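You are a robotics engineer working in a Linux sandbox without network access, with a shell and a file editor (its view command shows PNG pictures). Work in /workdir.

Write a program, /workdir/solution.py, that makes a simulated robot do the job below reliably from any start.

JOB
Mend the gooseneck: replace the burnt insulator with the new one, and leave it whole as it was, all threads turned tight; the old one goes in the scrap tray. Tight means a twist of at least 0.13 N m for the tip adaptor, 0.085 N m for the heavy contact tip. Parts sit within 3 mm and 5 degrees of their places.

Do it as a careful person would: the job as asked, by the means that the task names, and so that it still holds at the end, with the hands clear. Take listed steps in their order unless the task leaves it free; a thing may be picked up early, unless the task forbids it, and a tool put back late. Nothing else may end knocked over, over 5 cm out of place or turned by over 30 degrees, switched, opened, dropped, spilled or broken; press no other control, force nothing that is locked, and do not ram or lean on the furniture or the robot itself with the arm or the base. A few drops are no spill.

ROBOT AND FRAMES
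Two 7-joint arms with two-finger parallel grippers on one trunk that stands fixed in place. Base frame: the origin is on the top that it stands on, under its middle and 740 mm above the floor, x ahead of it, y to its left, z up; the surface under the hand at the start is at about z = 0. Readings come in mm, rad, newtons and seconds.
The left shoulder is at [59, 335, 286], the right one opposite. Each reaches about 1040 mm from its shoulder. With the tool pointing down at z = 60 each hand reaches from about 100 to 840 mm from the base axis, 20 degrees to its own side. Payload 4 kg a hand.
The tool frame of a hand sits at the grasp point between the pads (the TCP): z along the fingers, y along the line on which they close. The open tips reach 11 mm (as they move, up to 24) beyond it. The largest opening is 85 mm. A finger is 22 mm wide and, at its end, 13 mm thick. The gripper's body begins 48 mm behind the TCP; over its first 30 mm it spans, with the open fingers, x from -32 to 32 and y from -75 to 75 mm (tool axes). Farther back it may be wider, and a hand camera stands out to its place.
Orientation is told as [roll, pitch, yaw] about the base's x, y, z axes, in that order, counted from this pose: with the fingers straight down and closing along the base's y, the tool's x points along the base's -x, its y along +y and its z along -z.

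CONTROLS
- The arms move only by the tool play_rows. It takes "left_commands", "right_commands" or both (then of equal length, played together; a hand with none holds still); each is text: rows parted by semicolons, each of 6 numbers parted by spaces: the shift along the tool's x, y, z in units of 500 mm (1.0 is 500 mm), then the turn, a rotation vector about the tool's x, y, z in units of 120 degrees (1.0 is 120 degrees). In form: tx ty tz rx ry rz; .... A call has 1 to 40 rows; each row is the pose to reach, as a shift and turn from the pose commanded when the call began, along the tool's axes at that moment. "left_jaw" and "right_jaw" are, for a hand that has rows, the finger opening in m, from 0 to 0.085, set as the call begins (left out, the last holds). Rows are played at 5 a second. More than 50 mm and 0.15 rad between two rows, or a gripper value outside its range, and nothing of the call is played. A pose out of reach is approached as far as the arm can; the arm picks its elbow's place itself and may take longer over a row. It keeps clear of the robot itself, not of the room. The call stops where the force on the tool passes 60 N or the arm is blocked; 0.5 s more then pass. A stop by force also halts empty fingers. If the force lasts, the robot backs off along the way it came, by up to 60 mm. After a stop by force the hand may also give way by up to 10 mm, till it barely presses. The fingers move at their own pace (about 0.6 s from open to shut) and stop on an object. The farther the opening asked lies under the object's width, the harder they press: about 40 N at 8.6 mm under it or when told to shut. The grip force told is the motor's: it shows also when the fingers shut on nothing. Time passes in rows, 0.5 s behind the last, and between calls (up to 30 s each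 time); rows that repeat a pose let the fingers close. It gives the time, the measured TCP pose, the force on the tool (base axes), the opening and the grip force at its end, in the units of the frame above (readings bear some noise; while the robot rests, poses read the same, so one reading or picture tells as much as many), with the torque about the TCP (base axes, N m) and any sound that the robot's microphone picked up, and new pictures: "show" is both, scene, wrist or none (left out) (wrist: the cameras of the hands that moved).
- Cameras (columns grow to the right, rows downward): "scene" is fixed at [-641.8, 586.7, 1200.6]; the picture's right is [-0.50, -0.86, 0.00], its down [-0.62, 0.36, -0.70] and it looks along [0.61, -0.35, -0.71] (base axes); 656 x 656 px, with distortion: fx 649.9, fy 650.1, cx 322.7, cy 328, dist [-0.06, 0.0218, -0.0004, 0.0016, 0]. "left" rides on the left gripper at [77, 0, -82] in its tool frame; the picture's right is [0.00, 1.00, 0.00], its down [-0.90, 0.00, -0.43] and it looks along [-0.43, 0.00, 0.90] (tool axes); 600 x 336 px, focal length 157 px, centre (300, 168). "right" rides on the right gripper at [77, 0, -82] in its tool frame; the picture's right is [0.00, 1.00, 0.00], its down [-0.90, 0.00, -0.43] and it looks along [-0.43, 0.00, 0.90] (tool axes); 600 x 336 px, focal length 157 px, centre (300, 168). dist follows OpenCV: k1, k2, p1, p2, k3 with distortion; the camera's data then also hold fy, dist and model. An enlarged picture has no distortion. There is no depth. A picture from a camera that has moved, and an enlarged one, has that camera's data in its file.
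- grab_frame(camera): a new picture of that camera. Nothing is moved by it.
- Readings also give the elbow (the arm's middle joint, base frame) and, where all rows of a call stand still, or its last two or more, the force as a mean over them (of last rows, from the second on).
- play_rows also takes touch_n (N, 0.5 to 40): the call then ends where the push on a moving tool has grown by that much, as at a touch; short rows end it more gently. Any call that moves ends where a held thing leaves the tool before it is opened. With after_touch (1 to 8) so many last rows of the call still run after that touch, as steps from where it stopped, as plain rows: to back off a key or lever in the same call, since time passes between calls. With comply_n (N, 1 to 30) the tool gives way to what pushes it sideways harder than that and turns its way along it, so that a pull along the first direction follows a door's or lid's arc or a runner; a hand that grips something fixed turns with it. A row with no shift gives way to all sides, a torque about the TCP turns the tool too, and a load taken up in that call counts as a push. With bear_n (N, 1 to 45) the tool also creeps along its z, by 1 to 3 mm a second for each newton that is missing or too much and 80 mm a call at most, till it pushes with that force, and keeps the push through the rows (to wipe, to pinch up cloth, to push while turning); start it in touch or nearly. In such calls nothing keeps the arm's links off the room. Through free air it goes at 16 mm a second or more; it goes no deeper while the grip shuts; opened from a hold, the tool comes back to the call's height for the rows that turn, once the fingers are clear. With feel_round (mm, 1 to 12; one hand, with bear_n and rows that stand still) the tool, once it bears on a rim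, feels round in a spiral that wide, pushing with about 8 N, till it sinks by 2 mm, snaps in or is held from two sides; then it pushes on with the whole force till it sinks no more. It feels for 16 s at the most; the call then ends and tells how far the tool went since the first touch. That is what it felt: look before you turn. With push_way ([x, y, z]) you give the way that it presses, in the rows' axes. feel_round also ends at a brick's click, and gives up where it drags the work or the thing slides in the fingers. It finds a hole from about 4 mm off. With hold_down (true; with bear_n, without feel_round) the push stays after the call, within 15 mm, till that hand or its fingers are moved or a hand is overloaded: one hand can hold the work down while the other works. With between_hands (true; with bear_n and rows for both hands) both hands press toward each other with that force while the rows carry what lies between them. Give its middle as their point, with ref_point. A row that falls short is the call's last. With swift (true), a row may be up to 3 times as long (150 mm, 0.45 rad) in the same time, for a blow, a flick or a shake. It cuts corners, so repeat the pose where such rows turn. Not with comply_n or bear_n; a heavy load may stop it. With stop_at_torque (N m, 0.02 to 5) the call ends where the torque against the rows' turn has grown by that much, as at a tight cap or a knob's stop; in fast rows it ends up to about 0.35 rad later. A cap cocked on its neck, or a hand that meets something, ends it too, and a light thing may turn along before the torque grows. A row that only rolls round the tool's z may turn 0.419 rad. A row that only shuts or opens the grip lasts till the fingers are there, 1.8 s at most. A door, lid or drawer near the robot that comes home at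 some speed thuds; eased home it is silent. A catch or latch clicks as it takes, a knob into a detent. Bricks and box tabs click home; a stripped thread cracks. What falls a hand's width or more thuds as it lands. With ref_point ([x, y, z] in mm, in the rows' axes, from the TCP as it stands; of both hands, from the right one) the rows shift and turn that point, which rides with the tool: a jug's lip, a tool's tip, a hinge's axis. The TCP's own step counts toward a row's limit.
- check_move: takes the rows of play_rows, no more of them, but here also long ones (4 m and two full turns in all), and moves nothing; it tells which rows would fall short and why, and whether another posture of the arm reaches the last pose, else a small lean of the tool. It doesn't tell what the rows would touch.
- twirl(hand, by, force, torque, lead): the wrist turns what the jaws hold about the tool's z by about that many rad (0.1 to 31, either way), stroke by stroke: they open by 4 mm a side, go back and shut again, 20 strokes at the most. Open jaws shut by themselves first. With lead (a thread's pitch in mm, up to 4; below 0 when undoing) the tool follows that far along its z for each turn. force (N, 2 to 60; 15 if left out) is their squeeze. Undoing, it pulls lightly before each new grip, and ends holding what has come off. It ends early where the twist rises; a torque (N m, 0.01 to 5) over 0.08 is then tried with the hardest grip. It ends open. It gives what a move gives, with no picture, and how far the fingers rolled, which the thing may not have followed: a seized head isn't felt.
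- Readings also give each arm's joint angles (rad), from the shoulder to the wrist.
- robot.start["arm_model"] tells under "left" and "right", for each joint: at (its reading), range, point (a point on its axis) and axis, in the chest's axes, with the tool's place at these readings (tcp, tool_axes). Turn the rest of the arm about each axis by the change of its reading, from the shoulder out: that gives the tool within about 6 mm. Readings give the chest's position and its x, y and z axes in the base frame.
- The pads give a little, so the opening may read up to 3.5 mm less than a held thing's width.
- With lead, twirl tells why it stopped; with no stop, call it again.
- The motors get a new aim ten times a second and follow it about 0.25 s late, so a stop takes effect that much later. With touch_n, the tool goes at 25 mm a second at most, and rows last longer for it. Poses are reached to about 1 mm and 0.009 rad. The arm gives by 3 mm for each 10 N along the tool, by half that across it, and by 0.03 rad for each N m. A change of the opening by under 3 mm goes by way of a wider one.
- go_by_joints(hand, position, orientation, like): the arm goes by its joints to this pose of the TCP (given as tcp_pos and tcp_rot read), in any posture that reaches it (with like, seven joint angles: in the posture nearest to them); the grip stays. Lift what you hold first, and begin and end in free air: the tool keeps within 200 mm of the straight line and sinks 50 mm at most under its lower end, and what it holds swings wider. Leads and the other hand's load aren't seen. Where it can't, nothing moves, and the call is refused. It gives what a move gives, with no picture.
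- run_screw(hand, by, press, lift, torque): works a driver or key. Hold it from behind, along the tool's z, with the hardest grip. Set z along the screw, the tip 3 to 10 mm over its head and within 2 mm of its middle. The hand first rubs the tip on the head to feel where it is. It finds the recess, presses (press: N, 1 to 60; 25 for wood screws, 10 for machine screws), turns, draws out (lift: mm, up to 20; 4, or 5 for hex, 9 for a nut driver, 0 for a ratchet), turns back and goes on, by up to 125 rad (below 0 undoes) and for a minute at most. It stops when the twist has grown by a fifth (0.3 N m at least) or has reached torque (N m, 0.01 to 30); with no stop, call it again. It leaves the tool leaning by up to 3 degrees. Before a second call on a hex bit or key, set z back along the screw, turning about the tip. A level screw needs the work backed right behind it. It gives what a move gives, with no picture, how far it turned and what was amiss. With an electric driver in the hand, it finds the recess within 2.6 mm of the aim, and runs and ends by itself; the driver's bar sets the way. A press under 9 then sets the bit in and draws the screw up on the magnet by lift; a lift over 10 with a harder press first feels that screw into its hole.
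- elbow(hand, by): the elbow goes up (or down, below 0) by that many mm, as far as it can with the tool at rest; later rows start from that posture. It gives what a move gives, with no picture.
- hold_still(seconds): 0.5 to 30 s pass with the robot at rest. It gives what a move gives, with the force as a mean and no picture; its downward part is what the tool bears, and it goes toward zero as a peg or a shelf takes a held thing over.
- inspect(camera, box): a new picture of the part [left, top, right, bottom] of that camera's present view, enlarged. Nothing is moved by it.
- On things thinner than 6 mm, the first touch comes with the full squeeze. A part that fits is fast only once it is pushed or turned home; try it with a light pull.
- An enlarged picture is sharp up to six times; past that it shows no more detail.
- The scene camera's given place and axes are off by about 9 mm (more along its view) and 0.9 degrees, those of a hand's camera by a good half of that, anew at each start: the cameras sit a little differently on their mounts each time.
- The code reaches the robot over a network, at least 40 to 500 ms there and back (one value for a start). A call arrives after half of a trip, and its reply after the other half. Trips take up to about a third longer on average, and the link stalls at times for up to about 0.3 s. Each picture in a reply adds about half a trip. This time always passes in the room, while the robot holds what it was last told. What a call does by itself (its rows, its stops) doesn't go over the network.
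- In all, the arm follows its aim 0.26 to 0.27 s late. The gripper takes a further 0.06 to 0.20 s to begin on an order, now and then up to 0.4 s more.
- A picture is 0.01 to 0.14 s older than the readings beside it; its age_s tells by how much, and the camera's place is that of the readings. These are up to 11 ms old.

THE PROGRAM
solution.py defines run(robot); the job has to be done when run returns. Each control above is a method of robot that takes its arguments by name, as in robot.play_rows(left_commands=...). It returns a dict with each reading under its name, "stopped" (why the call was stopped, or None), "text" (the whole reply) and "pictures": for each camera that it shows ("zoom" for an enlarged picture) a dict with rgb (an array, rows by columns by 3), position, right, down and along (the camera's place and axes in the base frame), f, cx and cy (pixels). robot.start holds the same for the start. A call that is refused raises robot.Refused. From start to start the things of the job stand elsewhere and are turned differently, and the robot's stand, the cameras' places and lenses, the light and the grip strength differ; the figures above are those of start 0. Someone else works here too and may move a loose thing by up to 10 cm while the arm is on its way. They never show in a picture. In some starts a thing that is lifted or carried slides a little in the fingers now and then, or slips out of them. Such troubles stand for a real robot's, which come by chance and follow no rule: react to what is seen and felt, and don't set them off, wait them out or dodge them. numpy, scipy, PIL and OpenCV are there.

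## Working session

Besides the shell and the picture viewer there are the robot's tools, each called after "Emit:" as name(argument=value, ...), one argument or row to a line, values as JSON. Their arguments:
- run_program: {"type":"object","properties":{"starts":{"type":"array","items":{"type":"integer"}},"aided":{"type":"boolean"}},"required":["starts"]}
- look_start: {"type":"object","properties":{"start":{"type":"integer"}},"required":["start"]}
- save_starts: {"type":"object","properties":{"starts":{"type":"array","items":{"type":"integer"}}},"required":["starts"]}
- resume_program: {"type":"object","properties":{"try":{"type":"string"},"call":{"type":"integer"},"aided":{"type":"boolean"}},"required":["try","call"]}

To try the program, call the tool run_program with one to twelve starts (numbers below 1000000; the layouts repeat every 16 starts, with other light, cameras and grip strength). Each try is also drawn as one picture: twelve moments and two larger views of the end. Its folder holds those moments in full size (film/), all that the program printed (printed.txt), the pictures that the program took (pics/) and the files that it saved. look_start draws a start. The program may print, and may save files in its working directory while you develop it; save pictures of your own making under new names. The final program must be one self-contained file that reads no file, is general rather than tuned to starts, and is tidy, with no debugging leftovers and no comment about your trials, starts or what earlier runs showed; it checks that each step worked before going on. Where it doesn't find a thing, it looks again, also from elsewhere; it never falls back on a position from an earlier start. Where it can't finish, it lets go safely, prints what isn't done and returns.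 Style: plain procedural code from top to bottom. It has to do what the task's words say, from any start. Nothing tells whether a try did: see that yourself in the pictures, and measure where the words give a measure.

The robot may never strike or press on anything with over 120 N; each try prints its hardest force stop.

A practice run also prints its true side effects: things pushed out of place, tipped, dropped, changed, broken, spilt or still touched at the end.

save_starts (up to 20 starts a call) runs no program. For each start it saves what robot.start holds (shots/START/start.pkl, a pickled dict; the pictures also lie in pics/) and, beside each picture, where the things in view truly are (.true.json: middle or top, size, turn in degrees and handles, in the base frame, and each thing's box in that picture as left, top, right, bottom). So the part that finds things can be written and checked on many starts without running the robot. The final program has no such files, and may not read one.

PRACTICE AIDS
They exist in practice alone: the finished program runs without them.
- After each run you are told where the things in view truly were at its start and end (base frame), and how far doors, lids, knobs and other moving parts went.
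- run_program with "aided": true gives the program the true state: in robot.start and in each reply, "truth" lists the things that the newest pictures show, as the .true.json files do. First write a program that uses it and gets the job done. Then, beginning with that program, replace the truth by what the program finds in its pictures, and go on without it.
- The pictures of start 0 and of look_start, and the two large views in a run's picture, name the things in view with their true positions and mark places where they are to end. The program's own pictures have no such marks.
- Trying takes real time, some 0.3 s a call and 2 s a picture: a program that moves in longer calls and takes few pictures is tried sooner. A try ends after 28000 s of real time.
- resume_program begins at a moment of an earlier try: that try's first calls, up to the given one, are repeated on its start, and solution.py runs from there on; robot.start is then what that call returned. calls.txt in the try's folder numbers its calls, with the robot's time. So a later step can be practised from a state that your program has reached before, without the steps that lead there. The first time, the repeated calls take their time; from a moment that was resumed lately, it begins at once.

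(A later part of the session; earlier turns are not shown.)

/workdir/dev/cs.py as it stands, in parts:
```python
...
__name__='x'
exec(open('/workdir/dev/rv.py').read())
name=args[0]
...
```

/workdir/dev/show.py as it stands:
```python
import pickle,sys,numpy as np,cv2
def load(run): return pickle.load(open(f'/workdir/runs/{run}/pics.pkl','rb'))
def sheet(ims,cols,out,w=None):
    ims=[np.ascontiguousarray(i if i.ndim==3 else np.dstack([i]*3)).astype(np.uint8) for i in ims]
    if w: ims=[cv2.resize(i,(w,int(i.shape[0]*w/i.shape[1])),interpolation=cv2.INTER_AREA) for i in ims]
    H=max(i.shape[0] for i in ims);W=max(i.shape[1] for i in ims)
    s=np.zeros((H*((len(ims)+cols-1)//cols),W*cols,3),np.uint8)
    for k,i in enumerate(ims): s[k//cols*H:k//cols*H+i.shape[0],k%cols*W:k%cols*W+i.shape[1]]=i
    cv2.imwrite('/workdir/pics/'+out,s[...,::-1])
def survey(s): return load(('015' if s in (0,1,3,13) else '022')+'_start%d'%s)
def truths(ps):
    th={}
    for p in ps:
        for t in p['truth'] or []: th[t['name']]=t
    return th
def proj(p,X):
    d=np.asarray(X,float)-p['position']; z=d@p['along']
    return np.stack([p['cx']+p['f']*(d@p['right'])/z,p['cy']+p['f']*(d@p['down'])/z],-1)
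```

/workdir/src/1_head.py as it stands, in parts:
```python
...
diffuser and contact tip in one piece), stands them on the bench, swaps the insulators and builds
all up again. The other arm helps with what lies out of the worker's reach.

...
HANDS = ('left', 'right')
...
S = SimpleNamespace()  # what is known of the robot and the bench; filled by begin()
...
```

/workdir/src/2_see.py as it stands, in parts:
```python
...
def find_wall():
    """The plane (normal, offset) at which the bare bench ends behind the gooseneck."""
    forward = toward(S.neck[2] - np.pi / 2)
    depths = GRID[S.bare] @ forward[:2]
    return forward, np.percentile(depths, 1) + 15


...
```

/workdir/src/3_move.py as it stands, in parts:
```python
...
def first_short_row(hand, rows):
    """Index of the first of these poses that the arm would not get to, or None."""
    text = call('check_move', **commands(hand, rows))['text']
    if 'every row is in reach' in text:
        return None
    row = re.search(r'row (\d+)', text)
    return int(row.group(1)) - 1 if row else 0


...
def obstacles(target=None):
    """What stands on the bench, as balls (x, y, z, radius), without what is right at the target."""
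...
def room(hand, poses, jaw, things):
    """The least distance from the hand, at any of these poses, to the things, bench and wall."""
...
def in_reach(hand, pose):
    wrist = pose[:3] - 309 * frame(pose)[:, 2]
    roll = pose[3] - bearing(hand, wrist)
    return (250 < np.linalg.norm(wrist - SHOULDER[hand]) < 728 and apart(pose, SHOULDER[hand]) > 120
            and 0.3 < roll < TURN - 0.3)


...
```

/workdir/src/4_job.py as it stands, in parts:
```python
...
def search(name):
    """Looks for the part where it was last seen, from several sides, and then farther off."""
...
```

```bash
cd /workdir && cat src/4_job.py
```

```text
# ---------------------------------------------------------------- finding the parts

def home_of(name):
    return np.array([S.neck[0], S.neck[1], PARTS[name].home, 0, 0])


def note_place(name, place):
    S.place[name] = S.last_seen[name] = place
    if not on_neck(place):  # the bench under a known part counts as free
        S.bare |= apart(GRID, point_on(place, length_of(name) / 2)) < 30


def lose(hand):
    """Notes that the hand's part is gone and where to look for it. Gives its name."""
    name, S.load[hand] = S.load[hand].name, None
    S.last_seen[name] = np.r_[tool(hand)[0][:2], 0, 0, 0]
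    return name


def close_view(hand, name, place):
    return zoom(hand, point_on(place, length_of(name) * (0.7 if stands(place) else 0.5)), 70 if stands(place) else 60 + length_of(name))


def postures(name, centre, reach, step):
    """Places at which the part could stand round a point, and those at which it could lie."""
    centre = np.r_[centre[:2], 0, 0, 0]
    headings = np.arange(0, np.pi if is_ring(name) else TURN, 0.2)
    standing, lying = around(centre, reach, step), around(centre + np.pi / 2 * PITCH, reach, 2 * step, headings)
    standing[:, 2], lying[:, 2] = floor_at(standing), floor_at(lying) + radius_of(name)
    return [standing, moved_along(lying, -length_of(name) / 2)]


def spot_part(view, name, kinds, span):
    """Notes the part's place if it is seen at a place of one of these kinds. Tells whether it is."""
    found, score = max((fit(view, name, places, span) for places in kinds), key=lambda pair: pair[1])
    if score < (SURE if on_neck(found) else PARTS[name].sure):
        return False
    found[2] = max(found[2], PARTS[name].home * on_neck(found))
    note_place(name, found)
    return True


def confirm(hand, name):
    """Looks closely where the part is taken to be, and notes its place, or that it isn't there."""
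    place = S.place.pop(name)
    if on_neck(place):
        kinds = [home_of(name) + np.arange(-2, 22)[:, None] * Z]
    elif is_ring(name):
        kinds = postures(name, point_on(place, length_of(name) / 2), 12, 1.5)
    else:
        kinds = [around(place, 12, 1.5, [0] if stands(place) else [-0.2, -0.1, 0, 0.1, 0.2])]
    return spot_part(close_view(hand, name, place), name, kinds, 1.0)


def scan(hand, name, centre):
    """Looks for the part on the gooseneck and within a hand's length of a point on the bench."""
    kinds = postures(name, centre, 126, 2) + [home_of(name) + np.arange(0, 22)[:, None] * Z]
    return spot_part(zoom(hand, np.r_[centre[:2], 20], 330), name, kinds, 2.5)


def search(name):
    """Looks for the part where it was last seen, from several sides, and then farther off."""
    last = S.last_seen[name]
    stations = [(last, roll) for roll in (np.pi, 1.6, 4.7)]
    stations += [(last[:3] + 200 * toward(angle), np.pi) for angle in np.arange(0, TURN, HEX)]
    for centre, roll in stations:
        for hand in sorted((S.worker, other(S.worker)), key=lambda hand: apart(centre, SHOULDER[hand]) > 800):
            if go(hand, overhead(hand, centre, 290, roll), jaw=85) is not None:
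                mark_bare([look(hand)])
                if scan(hand, name, centre):
                    return
                break
    raise Setback('the %s is not to be seen' % name)


def align_camera(hand, name):
    """Finds the error of the camera's mount by looking at one part from several sides."""
    start, views, places = S.aim[hand], [], []
    for rise, turn in ((45, 0), (45, 1), (20, -1), (0, 1), (0, 0)):
        goals = [np.r_[S.place[name][:2], start[2:]] + rise * Z + share * turn * YAW for share in (1, 0.6)]
        if go(hand, goals) is None:
            continue
        view = close_view(hand, name, S.place[name])
        moves = [X, Y] if stands(S.place[name]) else [X, Y, 0.06 * YAW]
        found, score = refine(view, name, around(S.place[name], 24, 1), moves)
        if score > SURE:
            views, places, S.place[name] = views + [view], places + [found], found
        if rise:
            look(hand)
    if len(views) < 4:
        raise Setback('the %s is not clearly seen' % name)
    place = calibrate(views, name, places)[0]
    place, misfit = calibrate(views, name, [refine(view, name, around(place, 2, 1), moves)[0] for view in views])
    if misfit > 1.5:
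        raise Setback('the views of the %s disagree' % name)
    note_place(name, place)
    S.aligned.add(hand)


def look_round(hand):
    rolls = (1.05, np.pi, 5.24)
    angle = bearing(hand, S.aim[hand])
    for roll in rolls[::1 if S.aim[hand][3] - angle < np.pi else -1]:
        pose = np.r_[S.aim[hand][:3], angle + roll, 0]
        if first_short_row(hand, rows_along(S.aim[hand], [pose], 40, 1.0)) is None:
            play(hand, [pose, pose])
            look(hand)
    S.wood[hand] = wood_colour([view for view in S.views if view.hand == hand])


def find_the_gooseneck():
    for hand in HANDS:
        if S.neck is None and hand in S.wood:  # look from somewhere else than before
            angle = bearing(hand, S.aim[hand]) - OUTWARD[hand] * 0.3
            pose = np.r_[SHOULDER[hand][:2] + 400 * toward(angle)[:2], 430, S.aim[hand][3:]]
            if first_short_row(hand, [pose]) is None:
                play(hand, [pose])
        look_round(hand)
    S.neck = find_gooseneck(S.views)
    if S.neck is None:
        raise Setback('the gooseneck is not in sight')
    mark_bare(S.views)
    S.wall = find_wall()
    S.worker = min(HANDS, key=lambda hand: abs(apart(S.neck, SHOULDER[hand]) - 520))
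    S.carriers = S.worker, other(S.worker)


def measure_the_gooseneck():
    hand = S.worker
    note_place('nozzle', home_of('nozzle'))
    if go(hand, overhead(hand, S.neck, 245, np.pi + OUTWARD[hand] * 1.6), jaw=50) is None:
        raise Setback('the gooseneck is out of reach')
    align_camera(hand, 'nozzle')
    site = find_gooseneck(S.views, S.neck)
    S.neck = np.r_[S.place['nozzle'][:2], S.neck[2] if site is None else site[2]]
    S.hex = S.neck[2]
    for name in ('guard', 'head', 'burnt insulator'):
        note_place(name, home_of(name))
    S.window = [wrist_limit(hand, -1), wrist_limit(hand, 1)]
    S.tray, S.leaflet = find_tray(S.views), find_leaflet(S.views)
    mark_bare(S.views)
    S.wall = find_wall()
    red = match(S.views, [('red', 1.0, border(-5, 5, 5, 10, 3))], [0], 0.15, S.neck, 450)
    S.last_seen['new insulator'] = np.r_[S.neck[:2], 0, 0, 0]
    if red is not None:
        note_place('new insulator', np.r_[red[:2], 0, 0, 0])


def wrist_limit(hand, sense):
    """The farthest yaw to which the hand can turn over the gooseneck in that sense."""
    end = bearing(hand, S.neck) + ROLLS[-(sense > 0)]
    for height in (165, 205, 290):
        start = np.r_[S.neck[:2], height, S.aim[hand][3], 0]
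        rows = [start] + rows_along(start, [start + (end - start[3]) * YAW], 40, 0.15)
        short = first_short_row(hand, rows)
        end = rows[-1 if short is None else max(short - 2, 0)][3]
    return end


# ---------------------------------------------------------------- picking up and setting down

def opening(name):
    return 2 * radius_of(name) + 18


def hover_height(name):
    return max(55, length_of(name) + 40 - PARTS[name].grip)


def overlap(name):
    """How far the fingers reach down the standing part, and so how far it can slide in them."""
    return length_of(name) + 24 - PARTS[name].grip


def grasps(hand, name, place, righting):
    """Poses for gripping the part. A lying one is gripped from above, or, for righting it,
    with the hand leaning over its top end, so that it leans back once the part stands."""
    part, angle = PARTS[name], bearing(hand, place)
    if stands(place):
        yaws = S.hex + HEX * np.arange(6) if name == 'head' else angle + ROLLS
        pitches = [0] if on_neck(place) else [0, -0.3, 0.3, -0.6, 0.6]
        pad = point_on(place, part.grip - 16)
        return [pose_at(hand, pad + 2.5 * bool(pitch) * UP - 16 * frame([0, 0, 0, yaw, pitch])[:, 2], yaw, pitch)
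                for yaw in yaws for pitch in pitches]
    poses = []
    for side, pitch in ((0, 0.9), (np.pi, -0.67)) if righting else ((0, 0), (np.pi, 0)):
        lean = abs(pitch)
        height = place[2] - radius_of(name) + 2 + 24 * np.cos(lean) + 11 * np.sin(lean)
        point = point_on(place, part.waist - 8.5 + 24 * np.sin(lean) + 11 * np.cos(lean))
        poses.append(pose_at(hand, np.r_[point[:2], height], place[3] + side, pitch))
    return poses


def approach(name, user, righting):
    """Brings a hand over the part, by preference its user. Gives the hand and its grasp."""
    place = S.place[name]
    choices = [(user, True)] if righting and not stands(place) else []
    for hand, leaning in choices + [(user, False), (other(user), False)]:
        poses = grasps(hand, name, place, leaning)
        goal = go(hand, ranked(hand, poses, opening(name), place), hover_height(name), opening(name))
        if goal is not None:
            return hand, goal, leaning
    del S.place[name]
    raise Setback('no hand can get at the %s' % name)


def hover(name, user, righting=False):
    """Ends with a hand over the part, which it has just seen. Gives the hand and its grasp."""
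    for _ in range(5):
        if name not in S.place:
            search(name)
        expected = S.place[name]
        hand, goal, leaning = approach(name, user, righting)
        if hand not in S.aligned:
            try:
                align_camera(hand, name)
            except Setback:
                del S.place[name]
                raise
        elif confirm(hand, name) and apart(S.place[name], expected) < 4:
            poses = grasps(hand, name, S.place[name], leaning)
            return hand, min(poses, key=lambda pose: np.linalg.norm((pose - goal)[3:]))
    raise Setback('the %s is not where it seems to be' % name)


def grab(name, user, righting):
    """Grips the part and lifts it. Gives the hand that has it."""
    hand, goal = hover(name, user, righting)
    place = S.place[name]
    play(hand, [np.r_[S.aim[hand][:3], goal[3:]]])
    if lower(hand, goal, 0, 4) > 3:
        raise Setback('the fingers met something beside the %s' % name)
    width = PARTS[name].width if stands(place) else 2 * radius_of(name)
    if abs(set_jaw(hand, 0) - width) > 2:
        raise Setback('the %s is not rightly between the fingers' % name)
    if name == 'head' and on_neck(place):
        unscrew(hand)
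        place = np.r_[place[:2], tool(hand)[0][2] - PARTS[name].grip, 0, 0]
    position, axes = tool(hand)
    S.load[hand] = SimpleNamespace(name=name, foot=(place[:3] - position) @ axes * [1, 0, 1],
                                   axis=unit(axis_of(place) @ frame(S.aim[hand]) * [1, 0, 1]))
    del S.place[name]
    play(hand, rows_along(S.aim[hand], [S.aim[hand] + 12 * Z], 4) +
         [S.aim[hand] + (PARTS[name].draw if on_neck(place) else 35) * Z], 12)
    check_load(hand)
    return hand


def check_load(hand):
    if S.read[hand + '_grip_width'] < 8:
        raise Setback('the %s is no longer in the fingers' % lose(hand))


def upright_pitch(hand):
    """The hand's pitch at which the part in it stands upright."""
    axis = S.load[hand].axis
    return np.arctan2(axis[0], -axis[2])


def holding_pose(hand, point, height, yaw, pitch):
    """The pose that brings the held part's axis, at that height over its foot, to the point."""
    load = S.load[hand]
    return pose_at(hand, point[:3] - frame([0, 0, 0, yaw, pitch]) @ (load.foot + height * load.axis), yaw, pitch)


def upright_poses(hand, place):
    return [holding_pose(hand, place, 0, bearing(hand, place) + roll, upright_pitch(hand)) for roll in ROLLS]


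def held_place(hand, pose):
    load, axes = S.load[hand], frame(pose)
    axis = axes @ load.axis
    return np.r_[pose[:3] + axes @ load.foot, np.arctan2(axis[1], axis[0]), np.arccos(np.clip(axis[2], -1, 1))]


def release(hand, place):
    """Lets the part go at that place and rises. Tells whether it is then seen there."""
    name, S.load[hand] = S.load[hand].name, None
    if name == 'head':
        S.hex = S.aim[hand][3]
    set_jaw(hand, opening(name))
    note_place(name, place)
    play(hand, [S.aim[hand] + hover_height(name) * Z] * 2, 15)
    return confirm(hand, name)


def free_spots(hands, old_place):
    """Points on the bare bench that these hands can get at, the handiest first."""
    clear = cv2.distanceTransform(S.bare.astype(np.uint8), cv2.DIST_L2, 5) * CELL
    free = (clear > 28) & (apart(GRID, S.neck) > 110) & (apart(GRID, old_place) > 50)
    for hand in hands:
        free &= np.abs(apart(GRID, SHOULDER[hand]) - 475) < 190
    for name, place in S.place.items():
        free &= apart(GRID, point_on(place, length_of(name) / 2)) > 95
    if S.tray is not None:
        free &= ~within(GRID, S.tray, -100, 100, 85)
    cost = apart(GRID, S.neck) - 2 * np.minimum(clear, 60)
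    for column, distance in ((SHOULDER['left'], 220), (SHOULDER['right'], 220), (0 * UP, 170)):
        cost += 4 * np.maximum(distance - apart(GRID, column), 0)
    if len(hands) == 1 and S.tray is not None and apart(S.tray, SHOULDER[S.worker]) > 650:
        cost += 100 * (apart(GRID, S.tray) < 300)  # the way to the tray is kept for handing over
    spots = []
    while free.any() and len(spots) < 25:
        spots.append(np.r_[GRID[free][np.argmin(cost[free])], 0, 0, 0])
        free &= apart(GRID, spots[-1]) > 35
    return spots


def set_down(hand, user):
    """Puts the held part on a free spot for its user: upright if the grip allows, else lying
    so that it can be righted there."""
    name = S.load[hand].name
    upright = abs(upright_pitch(hand)) < 1.1
    for spot in free_spots({hand, user}, S.last_seen[name]):
        if upright:
            straight = [pose for pose in grasps(user, name, spot, False) if pose[4] == 0]
            poses = upright_poses(hand, spot) if ranked(user, straight, opening(name)) else []
        else:
            pitch = upright_pitch(hand) - np.copysign(np.pi / 2, upright_pitch(hand))
            poses = [holding_pose(hand, spot[:3] + radius_of(name) * UP, PARTS[name].waist,
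                                  bearing(hand, spot) + roll, pitch) for roll in ROLLS]
            poses = [pose for pose in poses if name == 'burnt insulator' or
                     ranked(user, grasps(user, name, held_place(hand, pose), True), opening(name))]
        goal = go(hand, ranked(hand, poses, opening(name))[:6], 25 + SLIDE)
        if goal is not None:
            check_load(hand)
            if lower(hand, goal, 12, 2.5) < overlap(name):
                return release(hand, held_place(hand, goal))
            shift(hand, 40 * Z, 15)
            S.bare &= apart(GRID, spot) > 15
    raise Setback('there is no free spot for the %s' % name)


def take(name, user, righting=True):
    """Ends with the part in its user's fingers, if need be by way of a spot on the bench."""
    for _ in range(4):
        hand = grab(name, user, righting)
        if hand == user and (not righting or abs(upright_pitch(hand)) < 0.05):
            return
        set_down(hand, user)
    raise Setback('the %s could not be gripped upright' % name)


# ---------------------------------------------------------------- the threads

def flats_yaw(sense, offset=0.0):
    """The first yaw, going through the wrist's range in that sense, at which the pads meet the
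    head's flats, or lie by that offset to them."""
    start = S.window[sense < 0]
    return start + sense * ((sense * (S.hex + offset - start)) % HEX)


def stroke(hand, sense, **options):
    """Grips the tip anew and turns it by up to half a turn; sense 1 undoes.
    Tells whether the turn ended early."""
    start = flats_yaw(sense)
    play(hand, [S.aim[hand], np.r_[S.aim[hand][:3], start, 0]], jaw=26)
    if abs(set_jaw(hand, 0) - PARTS['head'].width) > 2:
        raise Setback('the contact tip is not between the fingers')
    turn = np.clip(S.window[sense > 0] - start, -np.pi, np.pi)
    lowest = PARTS['head'].home + PARTS['head'].grip
    rise = np.clip(S.aim[hand][2] + LEAD * turn / TURN, lowest, lowest + THREAD) - S.aim[hand][2]
    stopped = shift(hand, turn * YAW + rise * Z, **options)
    S.hex = S.aim[hand][3]
    return stopped


def unscrew(hand):
    """Turns the gripped head till a light pull lifts it."""
    for _ in range(24):
        before = S.aim[hand]
        if not shift(hand, 5 * Z, 1.5, touch_n=4) and abs(S.read[hand + '_force'][2]) < 4:
            return
        play(hand, [before])
        stroke(hand, 1)
    raise Setback('the head does not come out')


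def loosen_adaptor():
    """Breaks the adaptor loose, so that the tip stays tight in it as the head is unscrewed.
    The pads reach only its corners, as the diffuser above it is wider than its flats."""
    hand, goal = hover('head', S.worker)
    for offset in (0, 0.3, -0.3):
        start = flats_yaw(1, HEX / 2 - 0.15 + offset)
        play(hand, [np.r_[S.aim[hand][:3], start, 0]])
        if lower(hand, np.r_[goal[:2], PARTS['head'].home + 36], 0, 4) > 3:
            raise Setback('the fingers met something beside the head')
        gripped = set_jaw(hand, 0) > 18.75
        if gripped:
            shift(hand, 0.26 * YAW)
            shift(hand, 0.26 * YAW)
            gripped = S.read[hand + '_grip_width'] > 18.75
        set_jaw(hand, opening('head'))
        if gripped:
            S.hex = S.aim[hand][3] - HEX / 2 + 0.15
            shift(hand, 70 * Z, 15)
            return
    raise Setback('the pads slip on the adaptor')


def screw_in_head():
    hand, goal = hover('head', S.worker)
    if lower(hand, goal, 0, 4) > 3:
        raise Setback('the fingers met something beside the head')
    for _ in range(24):
        if stroke(hand, -1, stop_at_torque=0.1) and tighten(hand):
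            break
    else:
        raise Setback('the head does not get tight')
    set_jaw(hand, opening('head'))
    play(hand, [S.aim[hand] + 55 * Z] * 2, 15)
    if not confirm(hand, 'head') or abs(S.place['head'][2] - PARTS['head'].home) > 2.5:
        raise Setback('the head is not home')


def tighten(hand):
    """Turns on in small steps. Tells whether the twist got high enough. It is read right after
    each step, as the pads creep, and as a mean over three steps, as it is noisy."""
    twists = []
    while len(twists) < 24 and S.aim[hand][3] - 0.07 > S.window[0]:
        shift(hand, -0.07 * YAW)
        twists.append(S.read[hand + '_moment'][2])
        if S.read[hand + '_grip_width'] < 13:  # the pads still lie on the flats
            S.hex = S.aim[hand][3]
        if sum(twists[-3:]) > 3 * TIGHT:
            return True
    return False


# ---------------------------------------------------------------- the steps of the job

def take_off(name):
    if name in S.place and not on_neck(S.place[name]) and stands(S.place[name]):
        return
    take(name, S.worker)
    if not set_down(S.worker, S.worker):
        raise Setback('the %s is not where it was put' % name)


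def in_tray(name):
    return name in S.place and S.place[name][2] < 30 and within(S.place[name], S.tray, -65, 65, 50)


def tray_poses(hand, height):
    """Poses that bring what is that far beyond the TCP to the middle of the tray."""
    return [pose_at(hand, np.r_[S.tray[:2], 14] - height * frame([0, 0, 0, yaw, pitch])[:, 2], yaw, pitch)
            for yaw in bearing(hand, S.tray) + ROLLS for pitch in (0, -0.3, 0.3, -0.6, 0.6)]


def look_for_tray(hand):
    """Notes the tray's site as seen from over it, or else from the bench around."""
    centre = S.neck if S.tray is None else S.tray
    for station in [centre] + [centre + 200 * toward(angle) for angle in np.arange(0, TURN, HEX)]:
        if go(hand, overhead(hand, station, 260)) is not None:
            site = find_tray([look(hand)])
            if site is not None:
                S.tray = site
                return
    raise Setback('the scrap tray is not in sight')


def scrap_burnt_insulator():
    name = 'burnt insulator'
    if S.tray is None:
        look_for_tray(S.worker)
    if name not in S.place:
        search(name)
    if in_tray(name):
        return
    hands = [hand for hand in S.carriers if ranked(hand, tray_poses(hand, 18), opening(name))]
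    if not hands:
        S.tray = None
        raise Setback('the scrap tray is out of reach')
    hand = hands[0]
    take(name, hand, righting=False)
    for _ in range(3):
        goal = go(hand, ranked(hand, tray_poses(hand, 18), opening(name)), 90)
        if goal is None:
            S.carriers = other(hand), hand
            set_down(hand, other(hand))
            raise Setback('the %s hand does not get to the tray' % hand)
        if tray_is_there(look(hand)):
            break
        look_for_tray(hand)
    else:
        raise Setback('the scrap tray is not where it seems to be')
    check_load(hand)
    if lower(hand, goal, 8, 3) > 10:
        S.tray = None
        raise Setback('the hand met something over the tray')
    if not release(hand, np.r_[held_place(hand, S.aim[hand])[:2], 4, 0, 0]):
        search(name)
    if not in_tray(name):
        raise Setback('the burnt insulator is not in the tray')


def put_on(name):
    """Sets the part on the gooseneck; the head as far as the start of its thread."""
    hand = S.worker
    seat = home_of(name) + (THREAD * Z if name == 'head' else 0)
    take(name, hand)
    goal = go(hand, ranked(hand, upright_poses(hand, seat), opening(name), seat), PARTS[name].draw)
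    if goal is None:
        raise Setback('the hand does not get over the gooseneck')
    check_load(hand)
    down = (-UP @ S.axes[hand]).tolist()
    if lower(hand, goal, 3, 2.5) > (3 if name == 'nozzle' else 1.5):
        play(hand, [S.aim[hand]] * 3, feel_round=4, bear_n=10, push_way=down)
    if name == 'nozzle':
        play(hand, [S.aim[hand]] * 14, bear_n=15, push_way=down)
        if S.read[hand + '_force'][2] < 10:
            raise Setback('the nozzle is not pushed home')
    if tool(hand)[0][2] - goal[2] > (2.5 if name == 'head' else overlap(name) - 2):
        raise Setback('the %s does not go on' % name)
    if not release(hand, seat) or S.place[name][2] - seat[2] > 2.5:
        raise Setback('the %s does not sit in its place' % name)


def back_off():
    """After a setback: sets down what is held and lifts the hand clear."""
    for hand in HANDS:
        if S.neck is None or S.resting[hand]:
            continue
        if S.load[hand]:
            check_load(hand)
            shift(hand, np.clip(290 - S.aim[hand][2], 0, PARTS[S.load[hand].name].draw) * Z, 12)
            set_down(hand, hand)
        else:
            set_jaw(hand, np.clip(S.read[hand + '_grip_width'], 46, 85))
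            shift(hand, np.clip(260 - S.aim[hand][2], 0, 70) * Z, 15)


def persist(step, *arguments):
    """Tries a step several times. Tells whether it got done."""
    for attempt in range(7):
        try:
            if attempt:
                back_off()
            step(*arguments)
            return True
        except (Setback, S.robot.Refused) as setback:
            print('Setback:', setback)
    return False


def clear_hands():
    """Lets go of what is held, on the bench below if nowhere else, and draws the arms back."""
    for hand in HANDS:
        if S.load[hand]:
            lower(hand, np.r_[S.aim[hand][:2], 25], 0, 2.5)
            release(hand, held_place(hand, S.aim[hand]))
        if S.neck is not None and not S.resting[hand]:
            rest(hand)


def begin(robot):
    S.robot, S.read = robot, dict(robot.start)
    S.aim, S.axes, S.wood, S.place, S.last_seen = {}, {}, {}, {}, {}
    S.neck = S.tray = S.leaflet = None
    S.views, S.aligned = [], set()
    S.bare = np.zeros(GRID.shape[:2], bool)
    S.mount = {hand: np.zeros(6) for hand in HANDS}
    S.load = dict.fromkeys(HANDS)
    S.resting = dict.fromkeys(HANDS, False)
    S.first_view = {hand: (make_view(hand, robot.start['pictures'][hand]), tool(hand)) for hand in HANDS}
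    for hand in HANDS:
        take_measured_aim(hand)


def run(robot):
    begin(robot)
    steps = [('find the gooseneck', find_the_gooseneck),
             ('measure the gooseneck', measure_the_gooseneck),
             ('take off the nozzle', take_off, 'nozzle'),
             ('take off the spatter guard', take_off, 'guard'),
             ('loosen the tip adaptor', loosen_adaptor),
             ('unscrew the adaptor with diffuser and tip', take_off, 'head'),
             ('put the burnt insulator in the scrap tray', scrap_burnt_insulator),
             ('put on the new insulator', put_on, 'new insulator'),
             ('set in the adaptor with diffuser and tip', put_on, 'head'),
             ('turn the threads tight', screw_in_head),
             ('put on the spatter guard', put_on, 'guard'),
             ('push on the nozzle', put_on, 'nozzle')]
    while steps and persist(*steps[0][1:]):
        steps.pop(0)
    if steps:
        persist(back_off)
    persist(clear_hands)
    print('Not done: %s.' % '; '.join(step[0] for step in steps) if steps else 'The gooseneck is mended.')
```

```bash
cd /workdir && ls dev runs | head -150; cat dev/hooks.py; cat dev/drop.py; cat dev/starts.py | head -30; cat /tmp/x1.py; cat dev/rv.py; cat dev/lg dev/lc
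```

```text
dev:
base.py
base2.py
base3.py
cam.py
col.py
colstat.py
cs.py
drop.py
ed.py
feel.py
hooks.py
lc
lg
lg.sh
lg2.sh
mech.py
rv.py
show.py
starts.py
t1.py
t2.py
t3.py
tsee.py

runs:
002_start1
003_start15
004_start4
005_start14
006_start14
007_start14
008_start14
009_start14
010_start14
011_start14
012_start14
013_start14
014_start0
014_start1
014_start13
014_start3
015_start0
015_start1
015_start13
015_start3
016_start2
017_start12
017_start18
017_start25
017_start28
017_start34
017_start9
018_start18
019_start34
020_start34
021_start34
022_start10
022_start11
022_start12
022_start14
022_start15
022_start2
022_start4
022_start5
022_start6
022_start7
022_start8
022_start9
023_start2
023_start4
024_start0
024_start1
024_start14
024_start3
024_start4
024_start8
025_start14
025_start3
025_start4
025_start8
026_start0
026_start1
026_start10
026_start5
026_start6
026_start7
026_start8
026_start9
027_start0
027_start11
027_start12
027_start13
027_start15
027_start2
027_start5
027_start7
028_start11
028_start12
028_start13
028_start15
028_start2
029_start11

# ================= dev hooks
import pickle, traceback, time as _time
np.set_printoptions(precision=2, suppress=True, linewidth=220)
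D = SimpleNamespace(f=None, pics=[], truth={}, n=0, depth=0, stage='')
def log(*a):
    if D.f is None: D.f = open('log.txt', 'w')
    print('%6.1f #%d' % (S.read['time_s'], D.n), ' ' * D.depth, *a, file=D.f, flush=True)
TN = {'nozzle': 'push-on nozzle', 'guard': 'spatter guard', 'head': 'heavy contact tip', 'burnt insulator': 'burnt insulator', 'new insulator': 'insulator'}
def tr(name):
    t = D.truth.get(TN.get(name, name))
    return 'T(%s tilt %s yaw %s @%d)' % (t['centre'], t['tilt'], t['yaw'], t['n']) if t and 'centre' in t else 'T(-)'
_call = call
def call(name, **a):
    r = _call(name, **a); D.n += 1
    if 'pictures' in r and r['pictures']:
        for t in r.get('truth') or []: D.truth[t['name']] = dict(t, n=D.n)
        for k, p in r['pictures'].items():
            if k == 'scene': continue
            q = {x: y for x, y in p.items() if x != 'rgb'}; h = a.get('camera', k)
            q.update(jpg=cv2.imencode('.png', p['rgb'])[1], hand=h, truth=r.get('truth'), n=D.n, stage=D.stage, mount=S.mount[h].copy(), wood=S.wood.get(h), aim=S.aim[h].copy(), place=dict(S.place), load=S.load[h] and vars(S.load[h]), neck=S.neck, tray=S.tray)
            D.pics.append(q)
    if name in ('play_rows', 'go_by_joints', 'elbow'):
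        h = a.get('hand') or ('left' if 'left_commands' in a else 'right')
        notes = [l[:140] for l in r['text'].split('\n') if not l.startswith(('time', 'left_', 'right_', 'chest', 'stops so far', 'hardest press')) and 'allow' not in l]
        notes = ['TOUCH' if 'as much as was asked' in l else l for l in notes]
        log('.', h[0], np.array(r[h + '_tcp_pos']), np.array(r[h + '_tcp_rot']), 'F', r[h + '_force'], 'Mz', r[h + '_moment'][2], 'w', r[h + '_grip_width'], 'e%d' % _swivel(h), {k: v for k, v in a.items() if 'commands' not in k and k not in ('like', 'push_way', 'position', 'orientation')} or '', notes or '')
        if 'left the tool' in (r['stopped'] or ''): log('TROUBLE drop')
    if name == 'check_move' and 'every row' not in r['text']: log('. check', r['text'][:200].replace('\n', ' '))
    return r
def _swivel(hand):
    position, axes = tool(hand)
    line = unit(position - 309 * axes[:, 2] - SHOULDER[hand])
    return (np.array(S.read[hand + '_elbow']) - SHOULDER[hand]) @ unit(np.cross(line, UP))
def wrap(fname, after=None):
    f = globals()[fname]
    def g(*a, **k):
        short = [x if isinstance(x, (str, int, float, bool)) else x if isinstance(x, np.ndarray) and x.size < 7 else '[%d]' % len(x) if isinstance(x, list) else '_' for x in a]
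        if after is None: log('>', fname, *short); D.stage = fname + ' ' + ' '.join(x for x in short if isinstance(x, str))
        D.depth += 1
        try: r = f(*a, **k)
        except Setback as e:
            if not getattr(e, 'told', 0): log('SETBACK', e); e.told = 1
            raise
        finally: D.depth -= 1
        if after: log('=', fname, *short, '->', after(r, *a))
        return r
    globals()[fname] = g
for n in 'find_the_gooseneck measure_the_gooseneck take_off loosen_adaptor scrap_burnt_insulator put_on screw_in_head back_off clear_hands search align_camera grab set_down release rest unscrew look_for_tray'.split(): wrap(n)
def _mid(name, p): return point_on(p, length_of(name) / 2 if name != 'head' else 52.5)
wrap('refine', lambda r, v, name, *a: '%.2f mid %s %s %s' % (r[1], _mid(name, r[0]), r[0][3:], tr(name)))
wrap('go', lambda r, *a: r)
wrap('lower', lambda r, *a: '%.1f' % r)
wrap('tighten', lambda r, *a: r)
wrap('calibrate', lambda r, *a: (r, S.mount[a[0][0].hand] * [1, 1, 1, 1e3, 1e3, 1e3]))
wrap('wrist_limit', lambda r, h, *a: np.degrees(r - bearing(h, S.neck)).round())
for n, t in (('find_tray', 'scrap tray'), ('find_gooseneck', 'push-on nozzle'), ('find_leaflet', 'leaflet')): wrap(n, lambda r, *a, t=t: '%s %s' % (r, tr(t)))
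_run = run
def run(robot):
    try: _run(robot)
    except SystemExit: pass
    except Exception: print(traceback.format_exc()[-900:]); log(traceback.format_exc())
    finally:
        pickle.dump(D.pics, open('pics.pkl', 'wb')); np.save('bare.npy', S.bare)
_refine = refine
def refine(view, name, *a):
    r = _refine(view, name, *a)
    for q in D.pics[::-1]:
        if np.allclose(q['position'], view.position) and q['f'] == view.f: q.setdefault('fits', []).append((name, r[0], r[1])); break
    return r

# ---- fault injection (practice only): opens the fingers in the middle of a carry
LAY = {}
import glob as _glob
_FAULTS = FAULTS
_begin = begin
def begin(robot):
    _begin(robot)
    key = tuple(np.round(robot.start['left_tcp_pos'][:2], -1))
    best = min(STARTS, key=lambda k: np.linalg.norm(np.r_[robot.start['left_tcp_pos'], robot.start['right_tcp_pos']] - STARTS[k]))
    D.faults = list(_FAULTS.get(best, [])); D.carries = {}
    log('layout', best, D.faults)
_travel = travel
def travel(hand, goals, above=0, jaw=None):
    goal = _travel(hand, goals, above, jaw)
    load = S.load[hand]
    if load and goal is not None:
        kind = 'neck' if apart(goal, S.neck) < 30 else 'bench'
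        if (load.name, kind) in D.faults:
            D.faults.remove((load.name, kind)); log('INJECT drop', load.name, kind)
            if kind == 'neck': shift(hand, 45 * np.r_[toward(S.neck[2] + 4.0), 0, 0], 20)
            else: shift(hand, 30 * Z, 20)
            load_, S.load[hand] = load, None
            play(hand, [S.aim[hand] + 0.25 * PITCH])
            set_jaw(hand, 45); set_jaw(hand, 0)
            S.load[hand] = load_
            raise Setback('the %s slipped out of the fingers' % lose(hand))
    return goal

STARTS = {0: [360.4, 515.7, 416.9, 375.2, 29.0, 461.8], 1: [368.9, -72.9, 359.9, 369.3, -559.5, 381.6], 2: [376.1, -7.3, 454.4, 375.0, -509.3, 380.0], 3: [309.8, 339.9, 439.5, 373.0, 48.9, 413.1], 4: [460.0, -3.8, 360.4, 355.6, -498.5, 423.5], 5: [458.7, -31.4, 406.6, 377.6, -500.5, 388.6], 6: [372.4, -52.7, 462.4, 365.8, -401.7, 456.6], 7: [453.0, -78.8, 360.1, 412.8, -472.0, 392.4], 8: [374.4, -36.6, 468.4, 307.1, -448.2, 467.1], 9: [459.9, -2.6, 360.2, 405.3, -478.2, 415.8], 10: [306.5, 448.6, 413.7, 369.3, 71.7, 386.1], 11: [369.8, -69.1, 388.7, 354.3, -521.9, 439.5], 12: [458.6, -32.4, 360.4, 265.0, -266.9, 467.8], 13: [372.6, -51.3, 359.8, 410.7, -560.1, 381.6], 14: [459.5, -25.5, 360.3, 294.5, -456.6, 429.0], 15: [342.3, 307.1, 409.4, 460.0, 8.6, 360.7]}

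def run(robot):
    import pickle
    S.robot, S.read = robot, dict(robot.start)
    S.aim, S.axes, S.load = {}, {}, dict.fromkeys(HANDS)
    h = 'left'; take_measured_aim(h)
    place = np.array([137., -255, 0, 0, 0]); out = []
    for roll in np.arange(0.2, 6.2, 0.25):
        for pitch in (0, -0.15, 0.15, -0.3, 0.3, -0.45, 0.45, -0.6, 0.6):
            yaw = bearing(h, place) + roll
            pad = point_on(place, 10.5)
            pose = np.r_[pad + 2.5 * bool(pitch) * UP - 16 * frame([0, 0, 0, yaw, pitch])[:, 2], yaw, pitch]
            mid = np.r_[170, -150, 300, pose[3:]]
            rows = rows_along(S.aim[h], [mid], 100, 0.5) + [pose - 150 * np.r_[frame(pose)[:, 2], 0, 0], pose + 55 * Z, pose]
            t = call('check_move', **commands(h, rows))['text']
            out.append((roll, pitch, pose, len(rows), t))
    pickle.dump(out, open('chk.pkl', 'wb'))
import sys,time; sys.path.insert(0,'/workdir/dev')
from show import *
import glob
exec(''.join(open(f).read() for f in sorted(glob.glob('/workdir/src/*.py'))))
np.set_printoptions(precision=2,suppress=True,linewidth=200)
TN = {'nozzle': 'push-on nozzle', 'guard': 'spatter guard', 'head': 'heavy contact tip', 'burnt insulator': 'burnt insulator', 'new insulator': 'insulator'}
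def pics(run):
    ps=load(run)
    for p in ps: p['rgb']=cv2.imdecode(p['jpg'],1)
    return ps
def use(p):
    S.mount={p['hand']:p['mount']}; S.wood={p['hand']:p['wood']}; S.neck=p['neck']; S.tray=p['tray']
    return make_view(p['hand'],p)
def outline(view,name,place):
    points = contour(name, stands(place))
    height, radius, angle = (np.array([p[k] for p in points])[:, None] for k in range(3))
    axis=axis_of(place); sight=camera(view)[0]-point_on(place,length_of(name)/2); facing=sight@axis
    near=unit(sight-facing*axis)*(1 if facing>0 else -1)
    return project(view,place[:3]+height*axis+radius*(np.cos(angle)*near+np.sin(angle)*np.cross(axis,near)))
def drawn(p,fits=None,text=''):
    v=use(p); im=p['rgb'].copy()
    fits=p.get('fits',[]) if fits is None else fits
    if fits:
        name,place,score=max(fits,key=lambda f:f[2]); text+=' %.2f'%score
        for u in outline(v,name,place): cv2.circle(im,tuple(int(x) for x in u.round()),2,(0,255,255),-1)
    cv2.putText(im,'#%d %s%s'%(p['n'],p['stage'][:22],text),(4,22),0,0.7,(255,255,0),2)
    return im
def true_of(p,name):
    for t in p['truth'] or []:
        if t['name']==TN.get(name,name): return t
if __name__=='__main__':
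    ps=pics(sys.argv[1]); a,b=(int(sys.argv[2]),int(sys.argv[3])) if len(sys.argv)>3 else (0,1e9)
    sel=[p for p in ps if a<=p['n']<=b and (p['f']>160 or len(sys.argv)>4)]
    print(len(sel),[p['rgb'].shape for p in sel][:3])
    sheet([drawn(p) for p in sel],6 if len(sel)>8 else 4,'v.png',w=320 if len(sel)>8 else 480)
#!/bin/sh
# lg RUN [grep-pattern-for-start] : steps only
grep -vE "^ *[0-9.]+ #[0-9]+ +\. " /workdir/runs/$1/log.txt | cut -c1-${2:-170}
#!/bin/sh
# lc RUN startpattern nlines : with moves and checks
awk "/$2/{p=1} p" /workdir/runs/$1/log.txt | sed -E 's/would fall short: row [0-9, ]+\(/(/; s/\(1 is at the shoulder\)//; s/ +/ /g' | head -n $3 | cut -c1-${4:-170}
```

```bash
cd /workdir && python3 - <<'E'
import pickle,numpy as np,re
__name__='x'; exec(open('/workdir/dev/rv.py').read())
o=pickle.load(open('runs/029_start11/chk.pkl','rb'))
S.neck=np.array([203,-285,5.52]);S.tray=np.array([435,-405,0.]);S.leaflet=np.array([250,-20,5.73]);S.bare=np.load('runs/028_start11/bare.npy');S.place={};S.load=dict.fromkeys(HANDS);S.wall=find_wall()
place=np.array([137.,-255,0,0,0]);th=obstacles(place)
rows={}
for roll,pitch,pose,n,t in o:
    ok='every row' in t
    m=re.search(r'row ([\d, ]+)',t)
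    g=room('left',[pose+r*Z for r in (0,20,45)],39,th)
    tag='ok' if ok else ('B' if 'body' in t else 'O' if 'other arm' in t else 'L' if 'limit' in t else 'R')+str(n-int(re.search(r'row (\d+)',t).group(1)))
    rows.setdefault(round(roll,2),{})[pitch]='%3s%s%4.0f'%(tag,' ' if in_reach('left',pose) else '!',g)
ps=sorted(rows[0.2]);print('     ',' '.join('%8.2f'%p for p in ps))
for r in rows: print('%4.2f'%r,' '.join(rows[r][p] for p in ps))
print(set(re.sub(r'[\d.]+','N',t)[:300] for *_,t in o))
E
ls runs/028_start11 runs/028_start11/film
```

```text
         -0.60    -0.45    -0.30    -0.15     0.00     0.15     0.30     0.45     0.60
0.20  ok!  -3  ok!  -4  ok!  -6  ok! -10  O2! -10  O2! -16  O2! -17  R2! -17  R3! -17
0.45  ok   -3  ok    1  B0    1  B1   -4  O2  -17  O2  -17  R2  -17  R2  -17  R3! -17
0.70  B2    3  B1    3  B1    4  B1    4  B2  -10  B1  -17  B1  -17  R2  -17  R3! -17
0.95  B1   -2  O1   -2  O2   -2  B2    0  O2   -7  O1  -17  ok  -17  R2  -17  R2  -17
1.20  B1   -3  O2   -3  O2   -4  O2   -4  O2   -8  O1  -17  ok  -17  ok  -17  R2  -17
1.45  O2   -5  O2   -6  O2   -7  O2   -7  O2  -13  O1  -17  ok  -17  ok  -17  ok  -17
1.70  O2   -7  O2   -7  O2   -7  O2   -9  O2  -17  O1  -17  B0  -17  ok  -17  ok  -17
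1.95  O2   -7  O2   -7  O2   -7  O2   -7  O2   -8  O1  -17  B1  -17  ok  -17  ok  -17
2.20  O2   -7  O2   -7  O2   -7  O2  -13  O2  -17  O1  -17  B1  -17  ok  -17  ok  -17
2.45  O3!  -7  O2   -9  O2  -15  O2  -15  O2  -15  O2  -15  B1  -15  ok  -15  ok  -15
2.70  R3! -15  O2  -15  O2  -15  O2  -15  O2  -15  O2  -15  B0  -15  ok  -11  ok   -7
2.95  R3! -17  R2! -17  O2  -17  O2  -17  O2  -17  O1  -14  ok   -7  ok   -6  ok   -5
3.20  R3! -17  R2! -17  O2  -17  O2  -17  O2   -9  O1   -6  ok   -6  ok   -5  ok   -5
3.45  R3! -17  R2  -17  O2  -17  O2  -16  O2   -7  O1   -3  ok   -3  ok   -3  ok   -7
3.70  R3! -17  R2  -17  B1  -17  B2  -12  O2   -7  O1   -6  B1    2  B1    4  B2   -9
3.95  R2! -17  R2  -17  B1  -17  B1  -17  O2  -17  O2  -12  O1    1  O1    1  B1    1
4.20  R2  -17  ok  -17  ok  -17  ok  -17  O2  -17  O2  -12  O2   -3  O2   -3  O1   -3
4.45  ok  -17  ok  -17  ok  -17  ok  -17  O2  -17  O2  -13  O2   -6  O2   -4  O2   -3
4.70  ok  -17  ok  -17  ok  -17  ok  -15  O2   -7  O2   -7  O2   -7  O2   -7  O2   -7
4.95  ok  -17  ok  -17  ok  -17  ok  -15  B1   -9  O2   -7  O2   -7  O2   -7  O2   -7
5.20  ok  -17  ok  -17  ok  -17  ok  -17  B1  -15  O2   -7  O2   -7  O2   -7  O2   -7
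5.45  ok  -17  ok  -17  ok  -17  ok  -17  B1  -17  O2  -17  O2  -10  O2   -7  O3   -7
5.70  ok  -10  ok  -15  ok  -15  ok  -15  O1  -15  O2  -15  O2  -15  O2  -15  R3!  -7
5.95  ok   -7  ok   -7  ok  -13  ok  -16  B1  -16  O2  -16  O2! -16  R2! -16  R3! -16
{'left hand would fall short: row N, N, N (row N: the arm would meet the other arm; short by N mm and N rad; no clear posture reaches the last pose from here; it does with the tool turned by [N, N, N] rad about the base axes)', 'left hand would fall short: row N, N, N (row N: the arm would meet the other arm; short by N mm and N rad; no clear posture reaches the last pose from here; it does with the tool turned by [-N, N, -N] rad about the base axes)', 'left hand would fall short: row N, N (row N: the arm would meet the other arm; short by N mm and N rad; no clear posture reaches the last pose from here; it does with the tool turned by [-N, N, N] rad about the base axes)', "left hand would fall short: row N, N (row N: the arm would meet the robot's body; short by N mm and N rad; no clear posture reaches the last pose from here; it does with the tool turned by [-N, -N, N] rad about the base axes)", 'left hand would fall short: row N, N, N (row N: joint N at its end (N is at the shoulder); short by N mm and N rad; no clear posture reaches the last pose from here; it does with the tool turned by [-N, N, N] rad about the base axes)', "left hand would fall short: row N, N, N (row N: the arm would meet the robot's body; short by N mm and N rad; no clear posture reaches the last pose from here; it does with the tool turned by [-N, N, N] rad about the base axes)", "left hand would fall short: row N (row N: the arm would meet the robot's body; short by N mm and N rad; no clear posture reaches the last pose from here; it does with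 the tool turned by [-N, -N, N] rad about the base axes)", 'left hand would fall short: row N, N, N, N (row N: joint N at its end (N is at the shoulder); short by N mm and N rad; no clear posture reaches the last pose from here; it does with the tool turned by [-N, -N, N] rad about the base axes)', "left hand would fall short: row N, N (row N: the arm would meet the robot's body; short by N mm and N rad; no clear posture reaches the last pose from here; it does with the tool turned by [-N, N, N] rad about the base axes)", 'left hand would fall short: row N, N, N, N (row N: the arm would meet the other arm; short by N mm and N rad; no clear posture reaches the last pose from here)', "left hand would fall short: row N (row N: the arm would meet the robot's body; short by N mm and N rad; no clear posture reaches the last pose from here; it does with the tool turned by [-N, N, -N] rad about the base axes)", 'left hand would fall short: row N, N (row N: the arm would meet the other arm; short by N mm and N rad; no clear posture reaches the last pose from here; it does with the tool turned by [N, N, N] rad about the base axes)', 'left hand would fall short: row N, N (row N: the arm would meet the other arm; short by N mm and N rad; no clear posture reaches the last pose from here; it does with the tool turned by [-N, -N, -N] rad about the base axes)', 'left hand would fall short: row N, N, N (row N: the arm would meet the other arm; short by N mm and N rad; no clear posture reaches the last pose from here; it does with the tool turned by [-N, -N, N] rad about the base axes)', "left hand would fall short: row N, N (row N: the arm would meet the robot's body; short by N mm and N rad; no clear posture reaches the last pose from here; it does with the tool turned by [-N, N, -N] rad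 about the base axes)", "left hand would fall short: row N, N (row N: the arm would meet the robot's body; short by N mm and N rad; no clear posture reaches the last pose from here)", 'left hand would fall short: row N, N, N, N (row N: joint N at its end (N is at the shoulder); short by N mm and N rad; no clear posture reaches the last pose from here; it does with the tool turned by [-N, N, N] rad about the base axes)', 'left hand would fall short: row N, N (row N: joint N at its end (N is at the shoulder); short by N mm and N rad; another posture of the arm reaches the last pose)', "left hand would fall short: row N, N, N (row N: the arm would meet the robot's body; short by N mm and N rad; no clear posture reaches the last pose from here; it does with the tool turned by [-N, N, -N] rad about the base axes)", 'left hand would fall short: row N, N, N (row N: the arm would meet the other arm; short by N mm and N rad; no clear posture reaches the last pose from here; it does with the tool turned by [-N, -N, -N] rad about the base axes)', 'left hand would fall short: row N, N, N (row N: the arm would meet the other arm; short by N mm and N rad; no clear posture reaches the last pose from here; it does with the tool turned by [-N, N, N] rad about the base axes)', "left hand would fall short: row N (row N: the arm would meet the robot's body; short by N mm and N rad; another posture of the arm reaches the last pose)", 'left hand would fall short: row N, N (row N: the arm would meet the other arm; short by N mm and N rad; no clear posture reaches the last pose from here; it does with the tool turned by [-N, -N, N] rad about the base axes)', 'left hand would fall short: row N, N, N (row N: the arm would meet the other arm; short by N mm and N rad; no clear posture reaches the last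 pose from here)', 'left hand would fall short: row N, N, N, N (row N: joint N at its end (N is at the shoulder); short by N mm and N rad; no clear posture reaches the last pose from here)', "left hand would fall short: row N, N (row N: the arm would meet the robot's body; short by N mm and N rad; no clear posture reaches the last pose from here; it does with the tool turned by [N, N, N] rad about the base axes)", 'left hand would fall short: row N, N (row N: joint N at its end (N is at the shoulder); short by N mm and N rad; no clear posture reaches the last pose from here; it does with the tool turned by [-N, -N, N] rad about the base axes)', 'left hand would fall short: row N (row N: joint N at its end (N is at the shoulder); short by N mm and N rad; another posture of the arm reaches the last pose)', 'every row is in reach', 'left hand would fall short: row N, N (row N: the arm would meet the other arm; short by N mm and N rad; no clear posture reaches the last pose from here; it does with the tool turned by [-N, N, -N] rad about the base axes)'}
runs/028_start11:
bare.npy
calls.txt
film
film.png
log.txt
pics
pics.pkl
printed.txt
solution.py

runs/028_start11/film:
00_0s.png
01_18s.png
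02_49s.png
03_69s.png
04_98s.png
05_119s.png
06_153s.png
07_179s.png
08_238s.png
09_281s.png
10_349s.png
11_392s.png
```

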